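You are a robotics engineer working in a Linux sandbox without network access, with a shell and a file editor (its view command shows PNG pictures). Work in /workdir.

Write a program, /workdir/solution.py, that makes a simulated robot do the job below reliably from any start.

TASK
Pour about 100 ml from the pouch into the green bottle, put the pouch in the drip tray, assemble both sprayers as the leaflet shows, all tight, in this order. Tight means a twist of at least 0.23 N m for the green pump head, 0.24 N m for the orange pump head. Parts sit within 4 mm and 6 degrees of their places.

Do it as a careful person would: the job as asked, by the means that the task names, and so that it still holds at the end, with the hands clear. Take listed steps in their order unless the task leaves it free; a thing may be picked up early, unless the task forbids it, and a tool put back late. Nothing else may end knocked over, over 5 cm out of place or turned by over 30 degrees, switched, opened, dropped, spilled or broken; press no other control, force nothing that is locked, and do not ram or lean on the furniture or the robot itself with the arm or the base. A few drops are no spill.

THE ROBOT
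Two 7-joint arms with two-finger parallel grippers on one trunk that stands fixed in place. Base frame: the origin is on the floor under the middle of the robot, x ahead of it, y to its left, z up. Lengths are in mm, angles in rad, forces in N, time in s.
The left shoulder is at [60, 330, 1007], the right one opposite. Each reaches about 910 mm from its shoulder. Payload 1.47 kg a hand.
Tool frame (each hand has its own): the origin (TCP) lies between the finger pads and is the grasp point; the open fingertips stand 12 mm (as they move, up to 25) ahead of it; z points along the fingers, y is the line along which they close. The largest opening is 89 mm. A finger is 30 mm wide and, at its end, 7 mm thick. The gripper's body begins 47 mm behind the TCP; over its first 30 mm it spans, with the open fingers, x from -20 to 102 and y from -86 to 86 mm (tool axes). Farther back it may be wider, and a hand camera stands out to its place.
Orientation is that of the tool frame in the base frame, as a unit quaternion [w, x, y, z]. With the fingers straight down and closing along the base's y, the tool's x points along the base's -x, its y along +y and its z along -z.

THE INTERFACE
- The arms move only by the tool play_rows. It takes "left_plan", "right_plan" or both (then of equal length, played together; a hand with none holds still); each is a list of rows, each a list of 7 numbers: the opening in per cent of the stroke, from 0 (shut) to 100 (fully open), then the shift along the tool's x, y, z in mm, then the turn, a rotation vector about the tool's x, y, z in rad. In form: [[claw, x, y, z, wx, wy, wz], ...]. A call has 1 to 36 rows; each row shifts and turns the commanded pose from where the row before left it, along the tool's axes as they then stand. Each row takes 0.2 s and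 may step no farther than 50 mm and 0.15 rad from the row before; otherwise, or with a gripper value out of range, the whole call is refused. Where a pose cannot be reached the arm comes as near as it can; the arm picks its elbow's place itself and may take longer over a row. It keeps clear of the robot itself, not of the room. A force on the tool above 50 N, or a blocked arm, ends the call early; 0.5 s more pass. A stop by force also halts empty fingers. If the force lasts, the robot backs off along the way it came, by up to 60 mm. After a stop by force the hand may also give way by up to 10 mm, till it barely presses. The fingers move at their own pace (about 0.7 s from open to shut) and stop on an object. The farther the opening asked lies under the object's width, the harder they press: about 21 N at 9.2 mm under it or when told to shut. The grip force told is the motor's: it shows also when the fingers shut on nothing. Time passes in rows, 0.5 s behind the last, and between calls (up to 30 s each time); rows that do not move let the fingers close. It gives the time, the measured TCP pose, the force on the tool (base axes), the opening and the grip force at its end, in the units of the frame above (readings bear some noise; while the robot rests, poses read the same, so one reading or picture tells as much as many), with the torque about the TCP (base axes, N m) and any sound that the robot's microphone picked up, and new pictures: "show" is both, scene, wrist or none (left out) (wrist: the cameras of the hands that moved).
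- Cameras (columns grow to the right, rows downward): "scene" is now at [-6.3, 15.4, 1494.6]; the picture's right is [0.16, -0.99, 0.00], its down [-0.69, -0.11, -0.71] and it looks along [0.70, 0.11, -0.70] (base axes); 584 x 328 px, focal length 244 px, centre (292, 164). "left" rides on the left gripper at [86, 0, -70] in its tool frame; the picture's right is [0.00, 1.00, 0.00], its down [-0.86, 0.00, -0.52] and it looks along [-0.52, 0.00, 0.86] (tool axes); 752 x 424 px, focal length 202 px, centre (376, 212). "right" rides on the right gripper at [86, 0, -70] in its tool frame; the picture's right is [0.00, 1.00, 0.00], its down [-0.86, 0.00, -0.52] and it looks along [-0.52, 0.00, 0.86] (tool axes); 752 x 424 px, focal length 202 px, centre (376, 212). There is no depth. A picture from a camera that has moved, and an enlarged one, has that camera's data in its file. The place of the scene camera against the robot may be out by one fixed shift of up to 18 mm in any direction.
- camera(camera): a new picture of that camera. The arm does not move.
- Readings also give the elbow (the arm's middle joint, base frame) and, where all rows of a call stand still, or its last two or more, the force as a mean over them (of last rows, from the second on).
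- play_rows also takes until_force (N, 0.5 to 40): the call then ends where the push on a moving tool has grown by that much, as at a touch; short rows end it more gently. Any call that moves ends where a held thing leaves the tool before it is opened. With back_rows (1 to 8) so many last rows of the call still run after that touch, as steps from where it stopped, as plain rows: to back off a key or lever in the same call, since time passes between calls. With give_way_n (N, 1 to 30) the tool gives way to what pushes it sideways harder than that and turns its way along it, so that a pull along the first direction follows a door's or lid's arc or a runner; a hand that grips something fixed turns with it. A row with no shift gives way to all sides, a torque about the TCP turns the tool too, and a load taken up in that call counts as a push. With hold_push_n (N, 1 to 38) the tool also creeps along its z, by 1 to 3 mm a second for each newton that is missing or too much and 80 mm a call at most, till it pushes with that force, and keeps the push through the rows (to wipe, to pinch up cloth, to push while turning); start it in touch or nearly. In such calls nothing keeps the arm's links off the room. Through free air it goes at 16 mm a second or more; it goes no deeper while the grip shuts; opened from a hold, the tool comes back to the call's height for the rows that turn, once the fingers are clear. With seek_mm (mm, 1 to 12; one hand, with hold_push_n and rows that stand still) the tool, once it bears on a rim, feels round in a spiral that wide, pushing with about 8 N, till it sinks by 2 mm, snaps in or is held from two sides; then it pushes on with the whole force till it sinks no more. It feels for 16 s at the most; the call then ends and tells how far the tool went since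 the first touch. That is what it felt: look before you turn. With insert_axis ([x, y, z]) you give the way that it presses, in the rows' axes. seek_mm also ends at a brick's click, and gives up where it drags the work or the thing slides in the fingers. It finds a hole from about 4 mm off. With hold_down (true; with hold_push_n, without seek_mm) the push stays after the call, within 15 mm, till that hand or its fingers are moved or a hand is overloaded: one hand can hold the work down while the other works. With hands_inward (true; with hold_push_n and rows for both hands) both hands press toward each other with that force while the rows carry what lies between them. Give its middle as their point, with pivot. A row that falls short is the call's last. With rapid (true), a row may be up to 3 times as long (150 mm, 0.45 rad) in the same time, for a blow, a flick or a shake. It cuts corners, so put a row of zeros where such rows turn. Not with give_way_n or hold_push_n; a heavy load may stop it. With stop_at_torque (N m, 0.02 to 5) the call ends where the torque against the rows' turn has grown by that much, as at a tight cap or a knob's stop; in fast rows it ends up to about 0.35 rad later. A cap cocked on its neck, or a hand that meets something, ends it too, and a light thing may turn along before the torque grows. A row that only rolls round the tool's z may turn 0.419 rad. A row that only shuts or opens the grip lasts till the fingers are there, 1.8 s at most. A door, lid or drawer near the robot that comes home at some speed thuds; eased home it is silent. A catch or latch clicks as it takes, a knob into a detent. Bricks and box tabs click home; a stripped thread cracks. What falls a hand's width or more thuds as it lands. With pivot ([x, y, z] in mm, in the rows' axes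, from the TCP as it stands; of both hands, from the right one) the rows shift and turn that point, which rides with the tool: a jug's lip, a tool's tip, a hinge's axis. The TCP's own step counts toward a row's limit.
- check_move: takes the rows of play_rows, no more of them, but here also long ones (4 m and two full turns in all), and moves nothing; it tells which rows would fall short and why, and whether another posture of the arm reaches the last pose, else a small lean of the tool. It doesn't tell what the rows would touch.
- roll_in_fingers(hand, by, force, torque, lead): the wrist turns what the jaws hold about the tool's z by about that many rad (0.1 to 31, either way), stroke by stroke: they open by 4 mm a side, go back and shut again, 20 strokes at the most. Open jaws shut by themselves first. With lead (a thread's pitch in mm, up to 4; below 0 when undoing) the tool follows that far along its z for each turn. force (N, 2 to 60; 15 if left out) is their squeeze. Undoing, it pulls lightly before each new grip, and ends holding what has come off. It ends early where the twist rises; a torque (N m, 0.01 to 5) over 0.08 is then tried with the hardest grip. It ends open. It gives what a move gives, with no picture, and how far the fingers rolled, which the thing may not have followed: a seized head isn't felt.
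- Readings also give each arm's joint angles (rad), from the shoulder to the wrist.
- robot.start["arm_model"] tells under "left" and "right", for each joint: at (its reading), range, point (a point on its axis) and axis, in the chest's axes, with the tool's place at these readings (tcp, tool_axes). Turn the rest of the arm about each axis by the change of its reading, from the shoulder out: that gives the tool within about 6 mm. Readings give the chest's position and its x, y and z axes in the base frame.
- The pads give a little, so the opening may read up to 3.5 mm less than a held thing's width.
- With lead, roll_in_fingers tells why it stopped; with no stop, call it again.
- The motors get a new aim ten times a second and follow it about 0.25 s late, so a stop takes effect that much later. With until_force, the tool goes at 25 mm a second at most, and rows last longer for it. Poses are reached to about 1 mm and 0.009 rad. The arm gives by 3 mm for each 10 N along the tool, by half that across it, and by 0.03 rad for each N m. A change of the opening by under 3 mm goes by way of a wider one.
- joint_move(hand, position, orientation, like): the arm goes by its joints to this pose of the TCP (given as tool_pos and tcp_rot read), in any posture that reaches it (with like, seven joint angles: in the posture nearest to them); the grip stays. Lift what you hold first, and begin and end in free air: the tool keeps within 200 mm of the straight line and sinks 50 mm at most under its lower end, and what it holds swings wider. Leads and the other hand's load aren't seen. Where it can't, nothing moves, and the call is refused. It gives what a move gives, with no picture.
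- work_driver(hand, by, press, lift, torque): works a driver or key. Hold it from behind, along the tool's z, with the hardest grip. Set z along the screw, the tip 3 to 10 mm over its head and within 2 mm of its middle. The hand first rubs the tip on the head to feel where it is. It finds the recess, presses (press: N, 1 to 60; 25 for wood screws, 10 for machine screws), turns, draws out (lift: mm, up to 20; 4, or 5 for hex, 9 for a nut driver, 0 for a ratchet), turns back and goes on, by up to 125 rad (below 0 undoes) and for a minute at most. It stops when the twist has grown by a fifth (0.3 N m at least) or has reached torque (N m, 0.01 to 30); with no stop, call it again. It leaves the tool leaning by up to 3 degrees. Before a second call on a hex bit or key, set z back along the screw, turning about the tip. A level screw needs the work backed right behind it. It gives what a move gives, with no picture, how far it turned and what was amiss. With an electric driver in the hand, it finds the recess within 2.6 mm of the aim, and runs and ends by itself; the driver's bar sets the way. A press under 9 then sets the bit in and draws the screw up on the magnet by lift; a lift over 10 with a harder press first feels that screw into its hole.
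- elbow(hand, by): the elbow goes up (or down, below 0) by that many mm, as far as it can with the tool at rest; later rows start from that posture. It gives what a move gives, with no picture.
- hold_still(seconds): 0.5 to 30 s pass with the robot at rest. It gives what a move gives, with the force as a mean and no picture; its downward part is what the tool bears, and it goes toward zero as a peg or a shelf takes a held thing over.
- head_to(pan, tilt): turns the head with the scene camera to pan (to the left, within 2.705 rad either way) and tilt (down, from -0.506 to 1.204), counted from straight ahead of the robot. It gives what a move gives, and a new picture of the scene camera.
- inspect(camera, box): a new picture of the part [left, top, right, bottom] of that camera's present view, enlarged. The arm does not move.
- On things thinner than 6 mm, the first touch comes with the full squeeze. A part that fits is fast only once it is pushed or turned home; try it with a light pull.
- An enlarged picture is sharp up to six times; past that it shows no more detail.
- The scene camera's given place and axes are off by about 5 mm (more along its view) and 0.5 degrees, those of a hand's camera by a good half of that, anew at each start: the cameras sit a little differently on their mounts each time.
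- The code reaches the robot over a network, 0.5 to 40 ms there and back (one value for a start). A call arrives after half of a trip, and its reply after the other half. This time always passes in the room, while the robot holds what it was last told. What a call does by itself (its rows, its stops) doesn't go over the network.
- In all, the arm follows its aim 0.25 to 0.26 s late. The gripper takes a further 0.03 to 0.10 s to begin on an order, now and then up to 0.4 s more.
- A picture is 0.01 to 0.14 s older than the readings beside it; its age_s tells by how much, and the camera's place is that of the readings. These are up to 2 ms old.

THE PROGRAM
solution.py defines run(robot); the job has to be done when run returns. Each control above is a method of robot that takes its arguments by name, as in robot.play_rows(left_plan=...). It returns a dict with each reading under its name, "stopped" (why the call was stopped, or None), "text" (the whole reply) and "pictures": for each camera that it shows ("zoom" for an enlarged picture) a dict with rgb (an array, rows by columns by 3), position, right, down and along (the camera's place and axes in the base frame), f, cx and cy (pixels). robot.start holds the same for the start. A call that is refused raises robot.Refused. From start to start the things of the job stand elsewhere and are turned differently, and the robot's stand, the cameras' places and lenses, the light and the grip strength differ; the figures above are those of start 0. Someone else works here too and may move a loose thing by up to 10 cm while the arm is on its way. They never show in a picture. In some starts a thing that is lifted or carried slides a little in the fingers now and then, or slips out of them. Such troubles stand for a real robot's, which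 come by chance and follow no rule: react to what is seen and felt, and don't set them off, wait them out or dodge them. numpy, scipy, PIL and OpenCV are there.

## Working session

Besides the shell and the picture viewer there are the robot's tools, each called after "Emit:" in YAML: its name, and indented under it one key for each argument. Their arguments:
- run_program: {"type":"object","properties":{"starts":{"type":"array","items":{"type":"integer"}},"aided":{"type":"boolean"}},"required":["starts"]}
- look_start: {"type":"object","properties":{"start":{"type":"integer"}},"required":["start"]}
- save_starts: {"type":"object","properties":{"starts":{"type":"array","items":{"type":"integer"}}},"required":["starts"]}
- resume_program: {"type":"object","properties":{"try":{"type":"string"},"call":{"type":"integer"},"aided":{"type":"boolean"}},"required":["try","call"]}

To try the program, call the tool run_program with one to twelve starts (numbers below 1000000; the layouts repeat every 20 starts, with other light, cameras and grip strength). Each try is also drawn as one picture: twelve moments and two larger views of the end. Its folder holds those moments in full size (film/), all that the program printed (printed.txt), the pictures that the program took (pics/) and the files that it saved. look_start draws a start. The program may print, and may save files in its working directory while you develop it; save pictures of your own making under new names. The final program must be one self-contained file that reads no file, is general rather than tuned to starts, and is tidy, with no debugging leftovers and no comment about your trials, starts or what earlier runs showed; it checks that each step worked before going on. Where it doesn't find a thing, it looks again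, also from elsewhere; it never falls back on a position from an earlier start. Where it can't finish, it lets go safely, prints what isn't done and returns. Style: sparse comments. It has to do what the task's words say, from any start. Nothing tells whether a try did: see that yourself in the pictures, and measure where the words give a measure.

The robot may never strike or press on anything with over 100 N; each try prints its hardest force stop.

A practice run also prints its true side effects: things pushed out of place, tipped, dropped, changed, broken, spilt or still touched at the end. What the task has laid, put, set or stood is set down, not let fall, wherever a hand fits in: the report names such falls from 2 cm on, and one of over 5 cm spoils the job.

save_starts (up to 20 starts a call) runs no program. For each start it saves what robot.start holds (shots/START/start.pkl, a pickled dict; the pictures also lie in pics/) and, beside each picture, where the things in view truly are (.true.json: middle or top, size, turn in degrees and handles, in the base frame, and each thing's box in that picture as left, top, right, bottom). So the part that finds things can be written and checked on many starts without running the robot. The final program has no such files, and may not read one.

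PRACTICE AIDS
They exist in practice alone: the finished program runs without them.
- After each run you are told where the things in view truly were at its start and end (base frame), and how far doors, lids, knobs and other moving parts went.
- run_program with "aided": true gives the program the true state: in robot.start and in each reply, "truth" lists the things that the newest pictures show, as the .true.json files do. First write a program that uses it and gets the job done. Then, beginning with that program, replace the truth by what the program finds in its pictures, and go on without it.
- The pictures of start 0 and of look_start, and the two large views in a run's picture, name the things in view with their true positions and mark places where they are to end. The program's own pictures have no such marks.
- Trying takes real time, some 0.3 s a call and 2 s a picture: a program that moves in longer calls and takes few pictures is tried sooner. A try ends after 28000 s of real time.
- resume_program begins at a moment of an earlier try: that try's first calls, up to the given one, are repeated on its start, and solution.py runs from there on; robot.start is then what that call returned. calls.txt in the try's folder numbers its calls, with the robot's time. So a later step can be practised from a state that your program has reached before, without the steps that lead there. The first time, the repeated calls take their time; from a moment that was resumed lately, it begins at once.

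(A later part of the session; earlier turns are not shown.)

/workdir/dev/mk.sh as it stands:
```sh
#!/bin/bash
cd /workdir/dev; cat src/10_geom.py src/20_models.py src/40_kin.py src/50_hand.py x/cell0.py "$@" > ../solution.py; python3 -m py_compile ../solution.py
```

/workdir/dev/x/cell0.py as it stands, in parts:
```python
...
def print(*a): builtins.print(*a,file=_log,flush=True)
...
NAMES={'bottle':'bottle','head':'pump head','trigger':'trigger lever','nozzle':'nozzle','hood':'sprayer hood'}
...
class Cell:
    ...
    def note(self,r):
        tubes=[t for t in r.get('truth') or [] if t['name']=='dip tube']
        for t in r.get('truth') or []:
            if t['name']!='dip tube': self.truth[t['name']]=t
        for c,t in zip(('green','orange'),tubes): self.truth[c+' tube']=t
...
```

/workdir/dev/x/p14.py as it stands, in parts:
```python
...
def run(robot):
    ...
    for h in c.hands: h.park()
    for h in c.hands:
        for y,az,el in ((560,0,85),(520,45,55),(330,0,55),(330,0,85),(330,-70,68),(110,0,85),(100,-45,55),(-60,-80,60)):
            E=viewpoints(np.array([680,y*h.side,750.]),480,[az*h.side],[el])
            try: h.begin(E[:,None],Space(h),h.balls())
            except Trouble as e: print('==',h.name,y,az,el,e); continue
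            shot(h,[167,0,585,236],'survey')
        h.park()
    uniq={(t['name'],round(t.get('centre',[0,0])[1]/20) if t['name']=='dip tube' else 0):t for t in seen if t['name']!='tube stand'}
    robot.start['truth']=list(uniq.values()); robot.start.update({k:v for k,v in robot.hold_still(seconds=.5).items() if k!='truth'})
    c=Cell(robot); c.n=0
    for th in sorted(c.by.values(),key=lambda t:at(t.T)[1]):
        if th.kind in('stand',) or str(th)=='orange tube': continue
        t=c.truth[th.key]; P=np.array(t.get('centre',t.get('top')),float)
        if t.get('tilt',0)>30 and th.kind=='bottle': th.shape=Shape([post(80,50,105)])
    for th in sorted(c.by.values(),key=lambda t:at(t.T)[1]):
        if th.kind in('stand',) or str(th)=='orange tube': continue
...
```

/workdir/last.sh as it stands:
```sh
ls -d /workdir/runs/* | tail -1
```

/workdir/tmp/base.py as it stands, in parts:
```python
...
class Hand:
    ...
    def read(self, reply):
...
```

View /workdir/tmp/m.png

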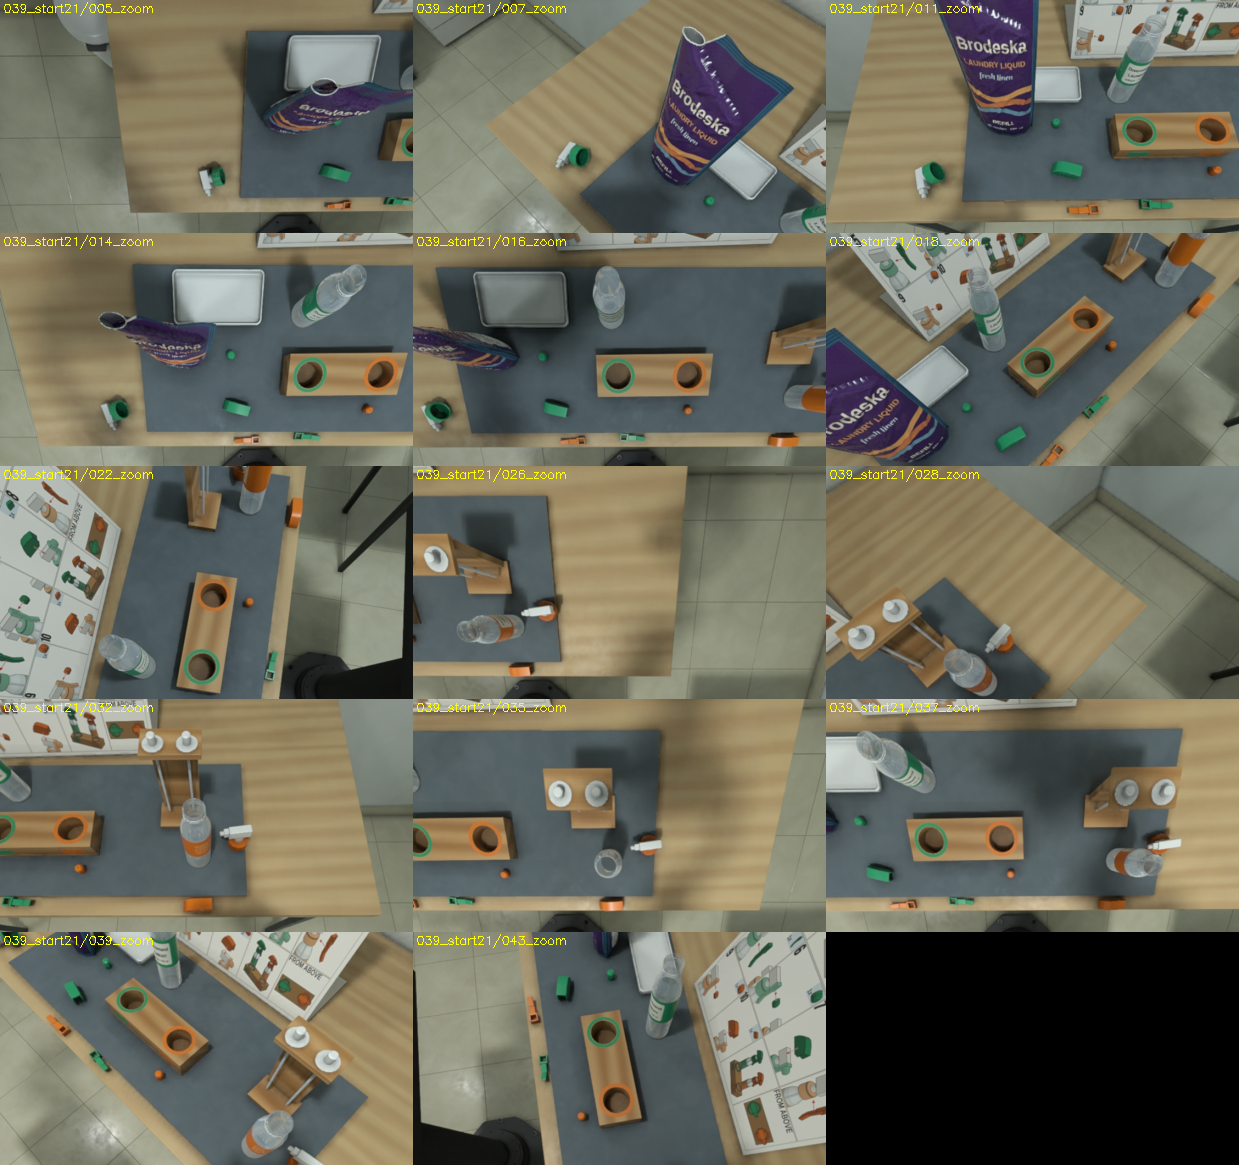

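Emit:
run_program:
  starts: [21,22,24,26,28,29,30,31,33,37,38,39]
  aided: true

```text
start 21: the program crashed; ended at 65 s after 41 calls; force stops 0; side effects: none; picture: runs/040_start21/film.png
truly, at the start (base frame, mm): pouch middle [698.0, 378.0, 874.0], turned 85.0 degrees; green bottle middle [775.0, 120.0, 824.0], turned -78.0 degrees; spray drip top [800.0, 300.0, 753.0], turned -90.0 degrees; bottle holder middle [653.0, 31.0, 768.0], turned -89.0 degrees; dip tube middle [710.0, -244.0, 848.0], turned -90.0 degrees; orange bottle middle [607.0, -307.0, 824.0], turned 68.0 degrees; dip tube middle [710.0, -296.0, 848.0], turned -90.0 degrees; green pump head middle [571.0, 539.0, 757.0], turned -166.0 degrees; green trigger lever middle [507.0, 71.0, 747.0], turned -95.0 degrees; green nozzle middle [694.0, 270.0, 757.0], turned 97.0 degrees; green sprayer hood middle [581.0, 254.0, 761.0], turned -105.0 degrees; orange pump head middle [641.0, -392.0, 775.0], turned 97.0 degrees; orange trigger lever middle [498.0, 221.0, 747.0], turned 93.0 degrees; orange nozzle middle [577.0, -57.0, 757.0], turned -18.0 degrees; orange sprayer hood middle [499.0, -306.0, 752.0], turned -87.0 degrees
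truly, at the end (base frame, mm): pouch middle [698.0, 378.0, 874.0], turned 85.0 degrees; green bottle middle [775.0, 120.0, 824.0], turned -78.0 degrees; spray drip top [800.0, 300.0, 753.0], turned -90.0 degrees; bottle holder middle [653.0, 31.0, 768.0], turned -89.0 degrees; dip tube middle [710.0, -244.0, 848.0], turned -90.0 degrees; orange bottle middle [607.0, -307.0, 824.0], turned 68.0 degrees; dip tube middle [710.0, -296.0, 848.0], turned -90.0 degrees; green pump head middle [571.0, 539.0, 757.0], turned -166.0 degrees; green trigger lever middle [507.0, 71.0, 747.0], turned -95.0 degrees; green nozzle middle [694.0, 270.0, 757.0], turned 97.0 degrees; green sprayer hood middle [581.0, 254.0, 761.0], turned -105.0 degrees; orange pump head middle [641.0, -392.0, 775.0], turned 97.0 degrees; orange trigger lever middle [498.0, 221.0, 747.0], turned 93.0 degrees; orange nozzle middle [577.0, -57.0, 757.0], turned -18.0 degrees; orange sprayer hood middle [499.0, -306.0, 752.0], turned -87.0 degrees
Traceback (most recent call last):
  File "solution.py", line 839, in run
    c=Cell(robot); c.n=0
  File "solution.py", line 707, in __init__
    kind=[a for a,b in {**NAMES,'holder':'holder','pouch':'pouch','tube':'tube','tray':'drip'}.items() if k.endswith(b)][0]
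         ~~~~~~~~~~~~~~~~~~~~~~~~~~~~~~~~~~~~~~~~~~~~~~~~~~~~~~~~~~~~~~~~~~~~~~~~~~~~~~~~~~~~~~~~~~~~~~~~~~~~~~~~~~~~~~~^^^
IndexError: list index out of range

start 22: the program crashed; ended at 65 s after 41 calls; force stops 0; side effects: none; picture: runs/040_start22/film.png
truly, at the start (base frame, mm): pouch middle [612.0, 417.0, 868.0], turned -6.0 degrees; green bottle middle [703.0, 161.0, 824.0], turned -116.0 degrees; spray drip top [807.0, 203.0, 753.0], turned -91.0 degrees; bottle holder middle [681.0, -47.0, 768.0], turned 82.0 degrees; dip tube middle [712.0, -341.0, 848.0], turned -91.0 degrees; orange bottle middle [796.0, -157.0, 824.0], turned 15.0 degrees; dip tube middle [711.0, -393.0, 848.0], turned -91.0 degrees; green pump head middle [588.0, 208.0, 775.0], turned 37.0 degrees; green trigger lever middle [529.0, 9.0, 756.0], turned 135.0 degrees; green sprayer hood middle [607.0, 283.0, 761.0], turned 21.0 degrees; orange pump head middle [530.0, -350.0, 775.0], turned -176.0 degrees; orange trigger lever middle [584.0, -57.0, 756.0], turned 92.0 degrees; orange nozzle middle [493.0, -401.0, 748.0], turned -121.0 degrees; orange sprayer hood middle [768.0, -242.0, 761.0], turned 88.0 degrees
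truly, at the end (base frame, mm): pouch middle [612.0, 417.0, 868.0], turned -6.0 degrees; green bottle middle [703.0, 161.0, 824.0], turned -116.0 degrees; spray drip top [807.0, 203.0, 753.0], turned -91.0 degrees; bottle holder middle [681.0, -47.0, 768.0], turned 82.0 degrees; dip tube middle [712.0, -341.0, 848.0], turned -91.0 degrees; orange bottle middle [796.0, -157.0, 824.0], turned 15.0 degrees; dip tube middle [711.0, -393.0, 848.0], turned -91.0 degrees; green pump head middle [588.0, 208.0, 775.0], turned 37.0 degrees; green trigger lever middle [529.0, 9.0, 756.0], turned 135.0 degrees; green nozzle middle [804.0, 41.0, 757.0], turned -151.0 degrees; green sprayer hood middle [607.0, 283.0, 761.0], turned 21.0 degrees; orange pump head middle [530.0, -350.0, 775.0], turned -176.0 degrees; orange trigger lever middle [584.0, -57.0, 756.0], turned 92.0 degrees; orange nozzle middle [493.0, -401.0, 748.0], turned -121.0 degrees; orange sprayer hood middle [768.0, -242.0, 761.0], turned 88.0 degrees
Traceback (most recent call last):
  File "solution.py", line 839, in run
    c=Cell(robot); c.n=0
  File "solution.py", line 707, in __init__
    kind=[a for a,b in {**NAMES,'holder':'holder','pouch':'pouch','tube':'tube','tray':'drip'}.items() if k.endswith(b)][0]
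         ~~~~~~~~~~~~~~~~~~~~~~~~~~~~~~~~~~~~~~~~~~~~~~~~~~~~~~~~~~~~~~~~~~~~~~~~~~~~~~~~~~~~~~~~~~~~~~~~~~~~~~~~~~~~~~~^^^
IndexError: list index out of range

start 24: the program crashed; ended at 62 s after 42 calls; force stops 0; side effects: none; picture: runs/040_start24/film.png
truly, at the start (base frame, mm): pouch middle [644.0, 400.0, 874.0], turned 172.0 degrees; green bottle middle [621.0, 167.0, 824.0], turned -172.0 degrees; spray drip top [800.0, 300.0, 753.0], turned -90.0 degrees; bottle holder middle [748.0, 32.0, 768.0], turned -173.0 degrees; dip tube middle [710.0, -244.0, 848.0], turned -90.0 degrees; orange bottle middle [667.0, -401.0, 824.0], turned -58.0 degrees; dip tube middle [710.0, -296.0, 848.0], turned -90.0 degrees; green pump head middle [540.0, 231.0, 775.0], turned -103.0 degrees; green trigger lever middle [512.0, -184.0, 752.0], turned 119.0 degrees; green nozzle middle [574.0, 531.0, 748.0], turned -110.0 degrees; green sprayer hood middle [622.0, 305.0, 761.0], turned 68.0 degrees; orange pump head middle [582.0, -330.0, 775.0], turned -140.0 degrees; orange trigger lever middle [546.0, 0.0, 756.0], turned -75.0 degrees; orange nozzle middle [570.0, -106.0, 757.0], turned 83.0 degrees; orange sprayer hood middle [754.0, -362.0, 761.0], turned -47.0 degrees
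truly, at the end (base frame, mm): pouch middle [644.0, 400.0, 874.0], turned 172.0 degrees; green bottle middle [621.0, 167.0, 824.0], turned -172.0 degrees; spray drip top [800.0, 300.0, 753.0], turned -90.0 degrees; bottle holder middle [748.0, 32.0, 768.0], turned -173.0 degrees; dip tube middle [710.0, -244.0, 848.0], turned -90.0 degrees; orange bottle middle [667.0, -401.0, 824.0], turned -58.0 degrees; dip tube middle [710.0, -296.0, 848.0], turned -90.0 degrees; green pump head middle [540.0, 231.0, 775.0], turned -103.0 degrees; green trigger lever middle [512.0, -184.0, 752.0], turned 119.0 degrees; green nozzle middle [574.0, 531.0, 748.0], turned -110.0 degrees; green sprayer hood middle [622.0, 305.0, 761.0], turned 68.0 degrees; orange pump head middle [582.0, -330.0, 775.0], turned -140.0 degrees; orange trigger lever middle [546.0, 0.0, 756.0], turned -75.0 degrees; orange nozzle middle [570.0, -106.0, 757.0], turned 83.0 degrees; orange sprayer hood middle [754.0, -362.0, 761.0], turned -47.0 degrees
Traceback (most recent call last):
  File "solution.py", line 839, in run
    c=Cell(robot); c.n=0
  File "solution.py", line 707, in __init__
    kind=[a for a,b in {**NAMES,'holder':'holder','pouch':'pouch','tube':'tube','tray':'drip'}.items() if k.endswith(b)][0]
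         ~~~~~~~~~~~~~~~~~~~~~~~~~~~~~~~~~~~~~~~~~~~~~~~~~~~~~~~~~~~~~~~~~~~~~~~~~~~~~~~~~~~~~~~~~~~~~~~~~~~~~~~~~~~~~~~^^^
IndexError: list index out of range

start 26: the program crashed; ended at 63 s after 41 calls; force stops 0; side effects: none; picture: runs/040_start26/film.png
truly, at the start (base frame, mm): pouch middle [697.0, 390.0, 874.0], turned -91.0 degrees; green bottle middle [533.0, 216.0, 824.0], turned -116.0 degrees; spray drip top [789.0, 215.0, 753.0], turned 89.0 degrees; bottle holder middle [689.0, -23.0, 768.0], turned -90.0 degrees; dip tube middle [709.0, -297.0, 848.0], turned -90.0 degrees; orange bottle middle [731.0, -436.0, 824.0], turned -24.0 degrees; dip tube middle [709.0, -349.0, 848.0], turned -90.0 degrees; green pump head middle [504.0, -13.0, 771.0], turned 16.0 degrees; green trigger lever middle [791.0, -39.0, 756.0], turned -75.0 degrees; green nozzle middle [550.0, 447.0, 748.0], turned 26.0 degrees; green sprayer hood middle [596.0, 45.0, 761.0], turned 81.0 degrees; orange pump head middle [680.0, -207.0, 775.0], turned -116.0 degrees; orange trigger lever middle [807.0, -265.0, 756.0], turned 120.0 degrees; orange nozzle middle [669.0, -426.0, 757.0], turned -76.0 degrees; orange sprayer hood middle [543.0, -469.0, 760.0], turned 140.0 degrees
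truly, at the end (base frame, mm): pouch middle [697.0, 390.0, 874.0], turned -91.0 degrees; green bottle middle [533.0, 216.0, 824.0], turned -116.0 degrees; spray drip top [789.0, 215.0, 753.0], turned 89.0 degrees; bottle holder middle [689.0, -23.0, 768.0], turned -90.0 degrees; dip tube middle [709.0, -297.0, 848.0], turned -90.0 degrees; orange bottle middle [731.0, -436.0, 824.0], turned -24.0 degrees; dip tube middle [709.0, -349.0, 848.0], turned -90.0 degrees; green pump head middle [504.0, -13.0, 771.0], turned 16.0 degrees; green trigger lever middle [791.0, -39.0, 756.0], turned -75.0 degrees; green nozzle middle [550.0, 447.0, 748.0], turned 26.0 degrees; green sprayer hood middle [596.0, 45.0, 761.0], turned 81.0 degrees; orange pump head middle [680.0, -207.0, 775.0], turned -116.0 degrees; orange trigger lever middle [807.0, -265.0, 756.0], turned 120.0 degrees; orange nozzle middle [669.0, -426.0, 757.0], turned -76.0 degrees; orange sprayer hood middle [543.0, -469.0, 760.0], turned 140.0 degrees
Traceback (most recent call last):
  File "solution.py", line 839, in run
    c=Cell(robot); c.n=0
  File "solution.py", line 707, in __init__
    kind=[a for a,b in {**NAMES,'holder':'holder','pouch':'pouch','tube':'tube','tray':'drip'}.items() if k.endswith(b)][0]
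         ~~~~~~~~~~~~~~~~~~~~~~~~~~~~~~~~~~~~~~~~~~~~~~~~~~~~~~~~~~~~~~~~~~~~~~~~~~~~~~~~~~~~~~~~~~~~~~~~~~~~~~~~~~~~~~~^^^
IndexError: list index out of range

start 28: the program crashed; ended at 63 s after 42 calls; force stops 0; side effects: none; picture: runs/040_start28/film.png
truly, at the start (base frame, mm): pouch middle [675.0, 318.0, 874.0], turned -79.0 degrees; green bottle middle [730.0, -3.0, 824.0], turned 82.0 degrees; spray drip top [800.0, 200.0, 753.0], turned -90.0 degrees; bottle holder middle [685.0, -158.0, 768.0], turned -1.0 degrees; dip tube middle [710.0, -344.0, 848.0], turned -90.0 degrees; orange bottle middle [794.0, -283.0, 824.0], turned 70.0 degrees; dip tube middle [710.0, -396.0, 848.0], turned -90.0 degrees; green pump head middle [697.0, 192.0, 775.0], turned 95.0 degrees; green trigger lever middle [529.0, 268.0, 756.0], turned 175.0 degrees; green nozzle middle [640.0, 128.0, 757.0], turned 169.0 degrees; green sprayer hood middle [524.0, 356.0, 761.0], turned -134.0 degrees; orange pump head middle [594.0, -319.0, 775.0], turned 158.0 degrees; orange trigger lever middle [492.0, -169.0, 747.0], turned 92.0 degrees; orange nozzle middle [509.0, -233.0, 748.0], turned 77.0 degrees; orange sprayer hood middle [578.0, -248.0, 761.0], turned -22.0 degrees
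truly, at the end (base frame, mm): pouch middle [675.0, 318.0, 874.0], turned -79.0 degrees; green bottle middle [730.0, -3.0, 824.0], turned 82.0 degrees; spray drip top [800.0, 200.0, 753.0], turned -90.0 degrees; bottle holder middle [685.0, -158.0, 768.0], turned -1.0 degrees; dip tube middle [710.0, -344.0, 848.0], turned -90.0 degrees; orange bottle middle [794.0, -283.0, 824.0], turned 70.0 degrees; dip tube middle [710.0, -396.0, 848.0], turned -90.0 degrees; green pump head middle [697.0, 192.0, 775.0], turned 95.0 degrees; green trigger lever middle [529.0, 268.0, 756.0], turned 175.0 degrees; green nozzle middle [640.0, 128.0, 757.0], turned 169.0 degrees; green sprayer hood middle [524.0, 356.0, 761.0], turned -134.0 degrees; orange pump head middle [594.0, -319.0, 775.0], turned 158.0 degrees; orange trigger lever middle [492.0, -169.0, 747.0], turned 92.0 degrees; orange nozzle middle [509.0, -233.0, 748.0], turned 77.0 degrees; orange sprayer hood middle [578.0, -248.0, 761.0], turned -22.0 degrees
Traceback (most recent call last):
  File "solution.py", line 839, in run
    c=Cell(robot); c.n=0
  File "solution.py", line 707, in __init__
    kind=[a for a,b in {**NAMES,'holder':'holder','pouch':'pouch','tube':'tube','tray':'drip'}.items() if k.endswith(b)][0]
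         ~~~~~~~~~~~~~~~~~~~~~~~~~~~~~~~~~~~~~~~~~~~~~~~~~~~~~~~~~~~~~~~~~~~~~~~~~~~~~~~~~~~~~~~~~~~~~~~~~~~~~~~~~~~~~~~^^^
IndexError: list index out of range

start 29: the program crashed; ended at 61 s after 41 calls; force stops 0; side effects: none; picture: runs/040_start29/film.png
truly, at the start (base frame, mm): pouch middle [661.0, 316.0, 874.0], turned -93.0 degrees; green bottle middle [694.0, 208.0, 824.0], turned -90.0 degrees; spray drip top [800.0, 260.0, 753.0], turned 76.0 degrees; bottle holder middle [814.0, -60.0, 768.0], turned 94.0 degrees; dip tube middle [715.0, -246.0, 848.0], turned -90.0 degrees; orange bottle middle [656.0, -367.0, 824.0], turned -25.0 degrees; dip tube middle [715.0, -298.0, 848.0], turned -90.0 degrees; green pump head middle [537.0, 253.0, 775.0], turned 44.0 degrees; green trigger lever middle [615.0, -188.0, 756.0], turned -133.0 degrees; green nozzle middle [666.0, 26.0, 757.0], turned 2.0 degrees; green sprayer hood middle [683.0, 135.0, 761.0], turned -100.0 degrees; orange pump head middle [695.0, -39.0, 775.0], turned 109.0 degrees; orange trigger lever middle [592.0, 17.0, 756.0], turned -88.0 degrees; orange nozzle middle [510.0, -139.0, 748.0], turned -168.0 degrees; orange sprayer hood middle [535.0, -226.0, 761.0], turned -16.0 degrees
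truly, at the end (base frame, mm): pouch middle [661.0, 316.0, 874.0], turned -93.0 degrees; green bottle middle [694.0, 208.0, 824.0], turned -90.0 degrees; spray drip top [800.0, 260.0, 753.0], turned 76.0 degrees; bottle holder middle [814.0, -60.0, 768.0], turned 94.0 degrees; dip tube middle [715.0, -246.0, 848.0], turned -90.0 degrees; orange bottle middle [656.0, -367.0, 824.0], turned -25.0 degrees; dip tube middle [715.0, -298.0, 848.0], turned -90.0 degrees; green pump head middle [537.0, 253.0, 775.0], turned 44.0 degrees; green trigger lever middle [615.0, -188.0, 756.0], turned -133.0 degrees; green nozzle middle [666.0, 26.0, 757.0], turned 2.0 degrees; green sprayer hood middle [683.0, 135.0, 761.0], turned -100.0 degrees; orange pump head middle [695.0, -39.0, 775.0], turned 109.0 degrees; orange trigger lever middle [592.0, 17.0, 756.0], turned -88.0 degrees; orange nozzle middle [510.0, -139.0, 748.0], turned -168.0 degrees; orange sprayer hood middle [535.0, -226.0, 761.0], turned -16.0 degrees
Traceback (most recent call last):
  File "solution.py", line 839, in run
    c=Cell(robot); c.n=0
  File "solution.py", line 707, in __init__
    kind=[a for a,b in {**NAMES,'holder':'holder','pouch':'pouch','tube':'tube','tray':'drip'}.items() if k.endswith(b)][0]
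         ~~~~~~~~~~~~~~~~~~~~~~~~~~~~~~~~~~~~~~~~~~~~~~~~~~~~~~~~~~~~~~~~~~~~~~~~~~~~~~~~~~~~~~~~~~~~~~~~~~~~~~~~~~~~~~~^^^
IndexError: list index out of range

start 30: the program crashed; ended at 65 s after 41 calls; force stops 0; side effects: none; picture: runs/040_start30/film.png
truly, at the start (base frame, mm): pouch middle [568.0, 97.0, 874.0], turned -174.0 degrees; green bottle middle [788.0, 14.0, 824.0], turned -4.0 degrees; spray drip top [800.0, 250.0, 753.0], turned -90.0 degrees; bottle holder middle [690.0, -20.0, 768.0], turned -90.0 degrees; dip tube middle [710.0, -294.0, 848.0], turned -90.0 degrees; orange bottle middle [653.0, -550.0, 766.0], turned -180.0 degrees; dip tube middle [710.0, -346.0, 848.0], turned -90.0 degrees; green pump head middle [605.0, -36.0, 775.0], turned -61.0 degrees; green trigger lever middle [520.0, -181.0, 756.0], turned -106.0 degrees; green sprayer hood middle [651.0, 412.0, 761.0], turned -129.0 degrees; orange pump head middle [619.0, -375.0, 775.0], turned 161.0 degrees; orange trigger lever middle [524.0, 24.0, 756.0], turned 28.0 degrees; orange nozzle middle [620.0, -272.0, 757.0], turned 48.0 degrees; orange sprayer hood middle [774.0, -363.0, 761.0], turned 86.0 degrees
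truly, at the end (base frame, mm): pouch middle [568.0, 97.0, 874.0], turned -174.0 degrees; green bottle middle [788.0, 14.0, 824.0], turned -4.0 degrees; spray drip top [800.0, 250.0, 753.0], turned -90.0 degrees; bottle holder middle [690.0, -20.0, 768.0], turned -90.0 degrees; dip tube middle [710.0, -294.0, 848.0], turned -90.0 degrees; orange bottle middle [653.0, -550.0, 766.0], turned -180.0 degrees; dip tube middle [710.0, -346.0, 848.0], turned -90.0 degrees; green pump head middle [605.0, -36.0, 775.0], turned -61.0 degrees; green trigger lever middle [520.0, -181.0, 756.0], turned -106.0 degrees; green nozzle middle [782.0, 77.0, 757.0], turned 53.0 degrees; green sprayer hood middle [651.0, 412.0, 761.0], turned -129.0 degrees; orange pump head middle [619.0, -375.0, 775.0], turned 161.0 degrees; orange trigger lever middle [524.0, 24.0, 756.0], turned 28.0 degrees; orange nozzle middle [620.0, -272.0, 757.0], turned 48.0 degrees; orange sprayer hood middle [774.0, -363.0, 761.0], turned 86.0 degrees
Traceback (most recent call last):
  File "solution.py", line 839, in run
    c=Cell(robot); c.n=0
  File "solution.py", line 707, in __init__
    kind=[a for a,b in {**NAMES,'holder':'holder','pouch':'pouch','tube':'tube','tray':'drip'}.items() if k.endswith(b)][0]
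         ~~~~~~~~~~~~~~~~~~~~~~~~~~~~~~~~~~~~~~~~~~~~~~~~~~~~~~~~~~~~~~~~~~~~~~~~~~~~~~~~~~~~~~~~~~~~~~~~~~~~~~~~~~~~~~~^^^
IndexError: list index out of range

start 31: the program crashed; ended at 62 s after 41 calls; force stops 0; side effects: none; picture: runs/040_start31/film.png
truly, at the start (base frame, mm): pouch middle [625.0, 321.0, 874.0], turned 176.0 degrees; green bottle middle [570.0, 152.0, 824.0], turned 50.0 degrees; spray drip top [800.0, 200.0, 753.0], turned -90.0 degrees; bottle holder middle [731.0, -52.0, 768.0], turned -90.0 degrees; dip tube middle [710.0, -344.0, 848.0], turned -90.0 degrees; orange bottle middle [590.0, -438.0, 824.0], turned 146.0 degrees; dip tube middle [710.0, -396.0, 848.0], turned -90.0 degrees; green pump head middle [543.0, 73.0, 775.0], turned -11.0 degrees; green trigger lever middle [616.0, -21.0, 756.0], turned -103.0 degrees; green nozzle middle [673.0, 257.0, 757.0], turned -79.0 degrees; green sprayer hood middle [690.0, 405.0, 752.0], turned 3.0 degrees; orange pump head middle [545.0, -239.0, 775.0], turned 63.0 degrees; orange trigger lever middle [630.0, -118.0, 756.0], turned 29.0 degrees; orange sprayer hood middle [509.0, -318.0, 758.0], turned -142.0 degrees
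truly, at the end (base frame, mm): pouch middle [625.0, 321.0, 874.0], turned 176.0 degrees; green bottle middle [570.0, 152.0, 824.0], turned 50.0 degrees; spray drip top [800.0, 200.0, 753.0], turned -90.0 degrees; bottle holder middle [731.0, -52.0, 768.0], turned -90.0 degrees; dip tube middle [710.0, -344.0, 848.0], turned -90.0 degrees; orange bottle middle [590.0, -438.0, 824.0], turned 146.0 degrees; dip tube middle [710.0, -396.0, 848.0], turned -90.0 degrees; green pump head middle [543.0, 73.0, 775.0], turned -11.0 degrees; green trigger lever middle [616.0, -21.0, 756.0], turned -103.0 degrees; green nozzle middle [673.0, 257.0, 757.0], turned -79.0 degrees; green sprayer hood middle [690.0, 405.0, 752.0], turned 3.0 degrees; orange pump head middle [545.0, -239.0, 775.0], turned 63.0 degrees; orange trigger lever middle [630.0, -118.0, 756.0], turned 29.0 degrees; orange nozzle middle [779.0, -437.0, 757.0], turned 175.0 degrees; orange sprayer hood middle [509.0, -318.0, 758.0], turned -142.0 degrees
Traceback (most recent call last):
  File "solution.py", line 839, in run
    c=Cell(robot); c.n=0
  File "solution.py", line 707, in __init__
    kind=[a for a,b in {**NAMES,'holder':'holder','pouch':'pouch','tube':'tube','tray':'drip'}.items() if k.endswith(b)][0]
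         ~~~~~~~~~~~~~~~~~~~~~~~~~~~~~~~~~~~~~~~~~~~~~~~~~~~~~~~~~~~~~~~~~~~~~~~~~~~~~~~~~~~~~~~~~~~~~~~~~~~~~~~~~~~~~~~^^^
IndexError: list index out of range

start 33: the program crashed; ended at 62 s after 41 calls; force stops 0; side effects: none; picture: runs/040_start33/film.png
truly, at the start (base frame, mm): pouch middle [568.0, 281.0, 874.0], turned 160.0 degrees; green bottle middle [551.0, -113.0, 824.0], turned -17.0 degrees; spray drip top [769.0, 197.0, 753.0], turned 43.0 degrees; bottle holder middle [767.0, -84.0, 768.0], turned 71.0 degrees; dip tube middle [710.0, -344.0, 848.0], turned -90.0 degrees; orange bottle middle [549.0, -493.0, 824.0], turned 67.0 degrees; dip tube middle [710.0, -396.0, 848.0], turned -90.0 degrees; green pump head middle [648.0, 5.0, 775.0], turned 12.0 degrees; green trigger lever middle [527.0, 100.0, 756.0], turned 53.0 degrees; green nozzle middle [664.0, -54.0, 757.0], turned -12.0 degrees; green sprayer hood middle [514.0, 7.0, 760.0], turned -23.0 degrees; orange pump head middle [602.0, -296.0, 775.0], turned 162.0 degrees; orange nozzle middle [569.0, -50.0, 757.0], turned -112.0 degrees; orange sprayer hood middle [760.0, -484.0, 761.0], turned -30.0 degrees
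truly, at the end (base frame, mm): pouch middle [568.0, 281.0, 874.0], turned 160.0 degrees; green bottle middle [551.0, -113.0, 824.0], turned -17.0 degrees; spray drip top [769.0, 197.0, 753.0], turned 43.0 degrees; bottle holder middle [767.0, -84.0, 768.0], turned 71.0 degrees; dip tube middle [710.0, -344.0, 848.0], turned -90.0 degrees; orange bottle middle [549.0, -493.0, 824.0], turned 67.0 degrees; dip tube middle [710.0, -396.0, 848.0], turned -90.0 degrees; green pump head middle [648.0, 5.0, 775.0], turned 12.0 degrees; green trigger lever middle [527.0, 100.0, 756.0], turned 53.0 degrees; green nozzle middle [664.0, -54.0, 757.0], turned -12.0 degrees; green sprayer hood middle [514.0, 7.0, 760.0], turned -23.0 degrees; orange pump head middle [602.0, -296.0, 775.0], turned 162.0 degrees; orange trigger lever middle [775.0, -263.0, 756.0], turned 178.0 degrees; orange nozzle middle [569.0, -50.0, 757.0], turned -112.0 degrees; orange sprayer hood middle [760.0, -484.0, 761.0], turned -30.0 degrees
Traceback (most recent call last):
  File "solution.py", line 839, in run
    c=Cell(robot); c.n=0
  File "solution.py", line 707, in __init__
    kind=[a for a,b in {**NAMES,'holder':'holder','pouch':'pouch','tube':'tube','tray':'drip'}.items() if k.endswith(b)][0]
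         ~~~~~~~~~~~~~~~~~~~~~~~~~~~~~~~~~~~~~~~~~~~~~~~~~~~~~~~~~~~~~~~~~~~~~~~~~~~~~~~~~~~~~~~~~~~~~~~~~~~~~~~~~~~~~~~^^^
IndexError: list index out of range

start 37: the program crashed; ended at 61 s after 41 calls; force stops 0; side effects: none; picture: runs/040_start37/film.png
truly, at the start (base frame, mm): pouch middle [685.0, 240.0, 874.0], turned 90.0 degrees; green bottle middle [576.0, 22.0, 824.0], turned -20.0 degrees; spray drip top [800.0, 200.0, 753.0], turned -90.0 degrees; bottle holder middle [746.0, -123.0, 768.0], turned 31.0 degrees; dip tube middle [710.0, -344.0, 848.0], turned -90.0 degrees; orange bottle middle [739.0, -282.0, 824.0], turned 88.0 degrees; dip tube middle [710.0, -396.0, 848.0], turned -90.0 degrees; green pump head middle [550.0, 91.0, 775.0], turned 89.0 degrees; green trigger lever middle [591.0, 313.0, 756.0], turned 4.0 degrees; green nozzle middle [490.0, -34.0, 749.0], turned -111.0 degrees; green sprayer hood middle [537.0, 364.0, 761.0], turned 37.0 degrees; orange pump head middle [634.0, -321.0, 775.0], turned -161.0 degrees; orange trigger lever middle [536.0, -90.0, 756.0], turned 167.0 degrees; orange nozzle middle [542.0, -377.0, 757.0], turned 9.0 degrees; orange sprayer hood middle [535.0, -234.0, 761.0], turned -126.0 degrees
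truly, at the end (base frame, mm): pouch middle [685.0, 240.0, 874.0], turned 90.0 degrees; green bottle middle [576.0, 22.0, 824.0], turned -20.0 degrees; spray drip top [800.0, 200.0, 753.0], turned -90.0 degrees; bottle holder middle [746.0, -123.0, 768.0], turned 31.0 degrees; dip tube middle [710.0, -344.0, 848.0], turned -90.0 degrees; orange bottle middle [739.0, -282.0, 824.0], turned 88.0 degrees; dip tube middle [710.0, -396.0, 848.0], turned -90.0 degrees; green pump head middle [550.0, 91.0, 775.0], turned 89.0 degrees; green trigger lever middle [591.0, 313.0, 756.0], turned 4.0 degrees; green nozzle middle [490.0, -34.0, 749.0], turned -111.0 degrees; green sprayer hood middle [537.0, 364.0, 761.0], turned 37.0 degrees; orange pump head middle [634.0, -321.0, 775.0], turned -161.0 degrees; orange trigger lever middle [536.0, -90.0, 756.0], turned 167.0 degrees; orange nozzle middle [542.0, -377.0, 757.0], turned 9.0 degrees; orange sprayer hood middle [535.0, -234.0, 761.0], turned -126.0 degrees
Traceback (most recent call last):
  File "solution.py", line 839, in run
    c=Cell(robot); c.n=0
  File "solution.py", line 707, in __init__
    kind=[a for a,b in {**NAMES,'holder':'holder','pouch':'pouch','tube':'tube','tray':'drip'}.items() if k.endswith(b)][0]
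         ~~~~~~~~~~~~~~~~~~~~~~~~~~~~~~~~~~~~~~~~~~~~~~~~~~~~~~~~~~~~~~~~~~~~~~~~~~~~~~~~~~~~~~~~~~~~~~~~~~~~~~~~~~~~~~~^^^
IndexError: list index out of range

start 38: the program crashed; ended at 66 s after 41 calls; force stops 0; side effects: none; picture: runs/040_start38/film.png
truly, at the start (base frame, mm): pouch middle [689.0, 353.0, 874.0], turned -100.0 degrees; green bottle middle [679.0, 223.0, 824.0], turned 87.0 degrees; spray drip top [802.0, 198.0, 753.0], turned 92.0 degrees; bottle holder middle [690.0, 30.0, 768.0], turned -90.0 degrees; dip tube middle [710.0, -244.0, 848.0], turned -90.0 degrees; orange bottle middle [784.0, 8.0, 824.0], turned 160.0 degrees; dip tube middle [710.0, -296.0, 848.0], turned -90.0 degrees; green pump head middle [586.0, 130.0, 775.0], turned -52.0 degrees; green trigger lever middle [504.0, 148.0, 750.0], turned 117.0 degrees; green nozzle middle [488.0, 45.0, 748.0], turned -63.0 degrees; green sprayer hood middle [595.0, 244.0, 761.0], turned -59.0 degrees; orange pump head middle [619.0, -166.0, 775.0], turned 154.0 degrees; orange trigger lever middle [731.0, -141.0, 756.0], turned -74.0 degrees; orange nozzle middle [485.0, -93.0, 748.0], turned 105.0 degrees; orange sprayer hood middle [740.0, -388.0, 761.0], turned 133.0 degrees
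truly, at the end (base frame, mm): pouch middle [689.0, 353.0, 874.0], turned -100.0 degrees; green bottle middle [679.0, 223.0, 824.0], turned 87.0 degrees; spray drip top [802.0, 198.0, 753.0], turned 92.0 degrees; bottle holder middle [690.0, 30.0, 768.0], turned -90.0 degrees; dip tube middle [710.0, -244.0, 848.0], turned -90.0 degrees; orange bottle middle [784.0, 8.0, 824.0], turned 160.0 degrees; dip tube middle [710.0, -296.0, 848.0], turned -90.0 degrees; green pump head middle [586.0, 130.0, 775.0], turned -52.0 degrees; green trigger lever middle [504.0, 148.0, 750.0], turned 117.0 degrees; green nozzle middle [488.0, 45.0, 748.0], turned -63.0 degrees; green sprayer hood middle [595.0, 244.0, 761.0], turned -59.0 degrees; orange pump head middle [619.0, -166.0, 775.0], turned 154.0 degrees; orange trigger lever middle [731.0, -141.0, 756.0], turned -74.0 degrees; orange nozzle middle [485.0, -93.0, 748.0], turned 105.0 degrees; orange sprayer hood middle [740.0, -388.0, 761.0], turned 133.0 degrees
Traceback (most recent call last):
  File "solution.py", line 839, in run
    c=Cell(robot); c.n=0
  File "solution.py", line 707, in __init__
    kind=[a for a,b in {**NAMES,'holder':'holder','pouch':'pouch','tube':'tube','tray':'drip'}.items() if k.endswith(b)][0]
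         ~~~~~~~~~~~~~~~~~~~~~~~~~~~~~~~~~~~~~~~~~~~~~~~~~~~~~~~~~~~~~~~~~~~~~~~~~~~~~~~~~~~~~~~~~~~~~~~~~~~~~~~~~~~~~~~^^^
IndexError: list index out of range

start 39: the program crashed; ended at 64 s after 41 calls; force stops 0; side effects: none; picture: runs/040_start39/film.png
truly, at the start (base frame, mm): pouch middle [682.0, 233.0, 874.0], turned -62.0 degrees; green bottle middle [799.0, 1.0, 824.0], turned -5.0 degrees; bottle holder middle [690.0, 30.0, 768.0], turned -90.0 degrees; dip tube middle [710.0, -244.0, 848.0], turned -90.0 degrees; orange bottle middle [546.0, 3.0, 824.0], turned -154.0 degrees; dip tube middle [710.0, -296.0, 848.0], turned -90.0 degrees; green pump head middle [637.0, 491.0, 770.0], turned -46.0 degrees; green trigger lever middle [567.0, 133.0, 756.0], turned -75.0 degrees; green nozzle middle [497.0, 153.0, 748.0], turned -116.0 degrees; green sprayer hood middle [539.0, 391.0, 761.0], turned 128.0 degrees; orange pump head middle [557.0, -183.0, 775.0], turned 82.0 degrees; orange trigger lever middle [499.0, -193.0, 747.0], turned 80.0 degrees; orange sprayer hood middle [523.0, -386.0, 761.0], turned 156.0 degrees
truly, at the end (base frame, mm): pouch middle [682.0, 233.0, 874.0], turned -62.0 degrees; green bottle middle [799.0, 1.0, 824.0], turned -5.0 degrees; spray drip top [800.0, 300.0, 753.0], turned -90.0 degrees; bottle holder middle [690.0, 30.0, 768.0], turned -90.0 degrees; dip tube middle [710.0, -244.0, 848.0], turned -90.0 degrees; orange bottle middle [546.0, 3.0, 824.0], turned -154.0 degrees; dip tube middle [710.0, -296.0, 848.0], turned -90.0 degrees; green pump head middle [637.0, 491.0, 770.0], turned -46.0 degrees; green trigger lever middle [567.0, 133.0, 756.0], turned -75.0 degrees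; green nozzle middle [497.0, 153.0, 748.0], turned -116.0 degrees; green sprayer hood middle [539.0, 391.0, 761.0], turned 128.0 degrees; orange pump head middle [557.0, -183.0, 775.0], turned 82.0 degrees; orange trigger lever middle [499.0, -193.0, 747.0], turned 80.0 degrees; orange nozzle middle [796.0, -272.0, 757.0], turned -175.0 degrees; orange sprayer hood middle [523.0, -386.0, 761.0], turned 156.0 degrees
Traceback (most recent call last):
  File "solution.py", line 839, in run
    c=Cell(robot); c.n=0
  File "solution.py", line 707, in __init__
    kind=[a for a,b in {**NAMES,'holder':'holder','pouch':'pouch','tube':'tube','tray':'drip'}.items() if k.endswith(b)][0]
         ~~~~~~~~~~~~~~~~~~~~~~~~~~~~~~~~~~~~~~~~~~~~~~~~~~~~~~~~~~~~~~~~~~~~~~~~~~~~~~~~~~~~~~~~~~~~~~~~~~~~~~~~~~~~~~~^^^
IndexError: list index out of range
```

```bash
cd /workdir; grep == runs/040*/log.txt | cut -c1-120 | head -20; ls -la runs/040*/data.pkl
```

```text
ls: cannot access 'runs/040*/data.pkl': No such file or directory
```

```bash
cd /workdir/dev; python3 - <<'E'
s=open('x/p14.py').read()
s=s.replace("for t in seen if t['name']!='tube stand'}","for t in seen if t['name'].endswith((*NAMES.values(),'holder','pouch','tube','drip'))}\n    print('==',{t['name']:t for t in seen if not t['name'].endswith((*NAMES.values(),'holder','pouch','tube','drip'))})")
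open('x/p14.py','w').write(s)
s=open('x/cell0.py').read()
s=s.replace("if t['name']!='dip tube': self.truth","if t['name'].endswith((*NAMES.values(),'holder','pouch','drip')): self.truth")
open('x/cell0.py','w').write(s)
E
./mk.sh x/p14.py
```

```text
(no output)
```

Emit:
run_program:
  starts: [30]
  aided: true

```text
start 30: the program ran to its end; ended at 271 s after 171 calls; force stops 0; side effects: none; picture: runs/041_start30/film.png
truly, at the start (base frame, mm): pouch middle [568.0, 97.0, 874.0], turned -174.0 degrees; green bottle middle [788.0, 14.0, 824.0], turned -4.0 degrees; spray drip top [800.0, 250.0, 753.0], turned -90.0 degrees; bottle holder middle [690.0, -20.0, 768.0], turned -90.0 degrees; dip tube middle [710.0, -294.0, 848.0], turned -90.0 degrees; orange bottle middle [653.0, -550.0, 766.0], turned -180.0 degrees; dip tube middle [710.0, -346.0, 848.0], turned -90.0 degrees; green pump head middle [605.0, -36.0, 775.0], turned -61.0 degrees; green trigger lever middle [520.0, -181.0, 756.0], turned -106.0 degrees; green sprayer hood middle [651.0, 412.0, 761.0], turned -129.0 degrees; orange pump head middle [619.0, -375.0, 775.0], turned 161.0 degrees; orange trigger lever middle [524.0, 24.0, 756.0], turned 28.0 degrees; orange nozzle middle [620.0, -272.0, 757.0], turned 48.0 degrees; orange sprayer hood middle [774.0, -363.0, 761.0], turned 86.0 degrees
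truly, at the end (base frame, mm): pouch middle [568.0, 97.0, 874.0], turned -174.0 degrees; green bottle middle [788.0, 14.0, 824.0], turned -4.0 degrees; spray drip top [800.0, 250.0, 753.0], turned -90.0 degrees; bottle holder middle [690.0, -20.0, 768.0], turned -90.0 degrees; dip tube middle [710.0, -294.0, 848.0], turned -90.0 degrees; orange bottle middle [653.0, -550.0, 766.0], turned -180.0 degrees; dip tube middle [710.0, -346.0, 848.0], turned -90.0 degrees; green pump head middle [605.0, -36.0, 775.0], turned -61.0 degrees; green trigger lever middle [520.0, -181.0, 756.0], turned -106.0 degrees; green nozzle middle [782.0, 77.0, 757.0], turned 53.0 degrees; green sprayer hood middle [651.0, 412.0, 761.0], turned -129.0 degrees; orange pump head middle [619.0, -375.0, 775.0], turned 161.0 degrees; orange trigger lever middle [524.0, 24.0, 756.0], turned 28.0 degrees; orange nozzle middle [620.0, -272.0, 757.0], turned 48.0 degrees; orange sprayer hood middle [774.0, -363.0, 761.0], turned 86.0 degrees; drip tray middle [800.0, 250.0, 755.0], turned -90.0 degrees
```

```bash
cd /workdir; grep == $(./last.sh)/log.txt | cut -c1-600; ls -la $(./last.sh)/data.pkl
```

```text
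== {'drip tray': {'name': 'drip tray', 'centre': [800.0, 250.0, 755.0], 'size': [180.0, 95.0, 12.0], 'yaw': -90.0, 'tilt': 0, 'foot_top_z': [749.0, 761.0]}, 'sprayer board': {'name': 'sprayer board', 'centre': [690.0, -20.0, 744.0], 'size': [880.0, 340.0, 9.0], 'yaw': -90.0, 'tilt': 0, 'foot_top_z': [740.0, 749.0]}, 'tube stand': {'name': 'tube stand', 'centre': [710.0, -320.0, 830.0], 'size': [96.0, 64.0, 162.0], 'yaw': -90.0, 'tilt': 0, 'foot_top_z': [749.0, 911.0]}}
-rw-r--r-- 1 agent agent 22229637 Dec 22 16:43 /workdir/runs/041_start30/data.pkl
```

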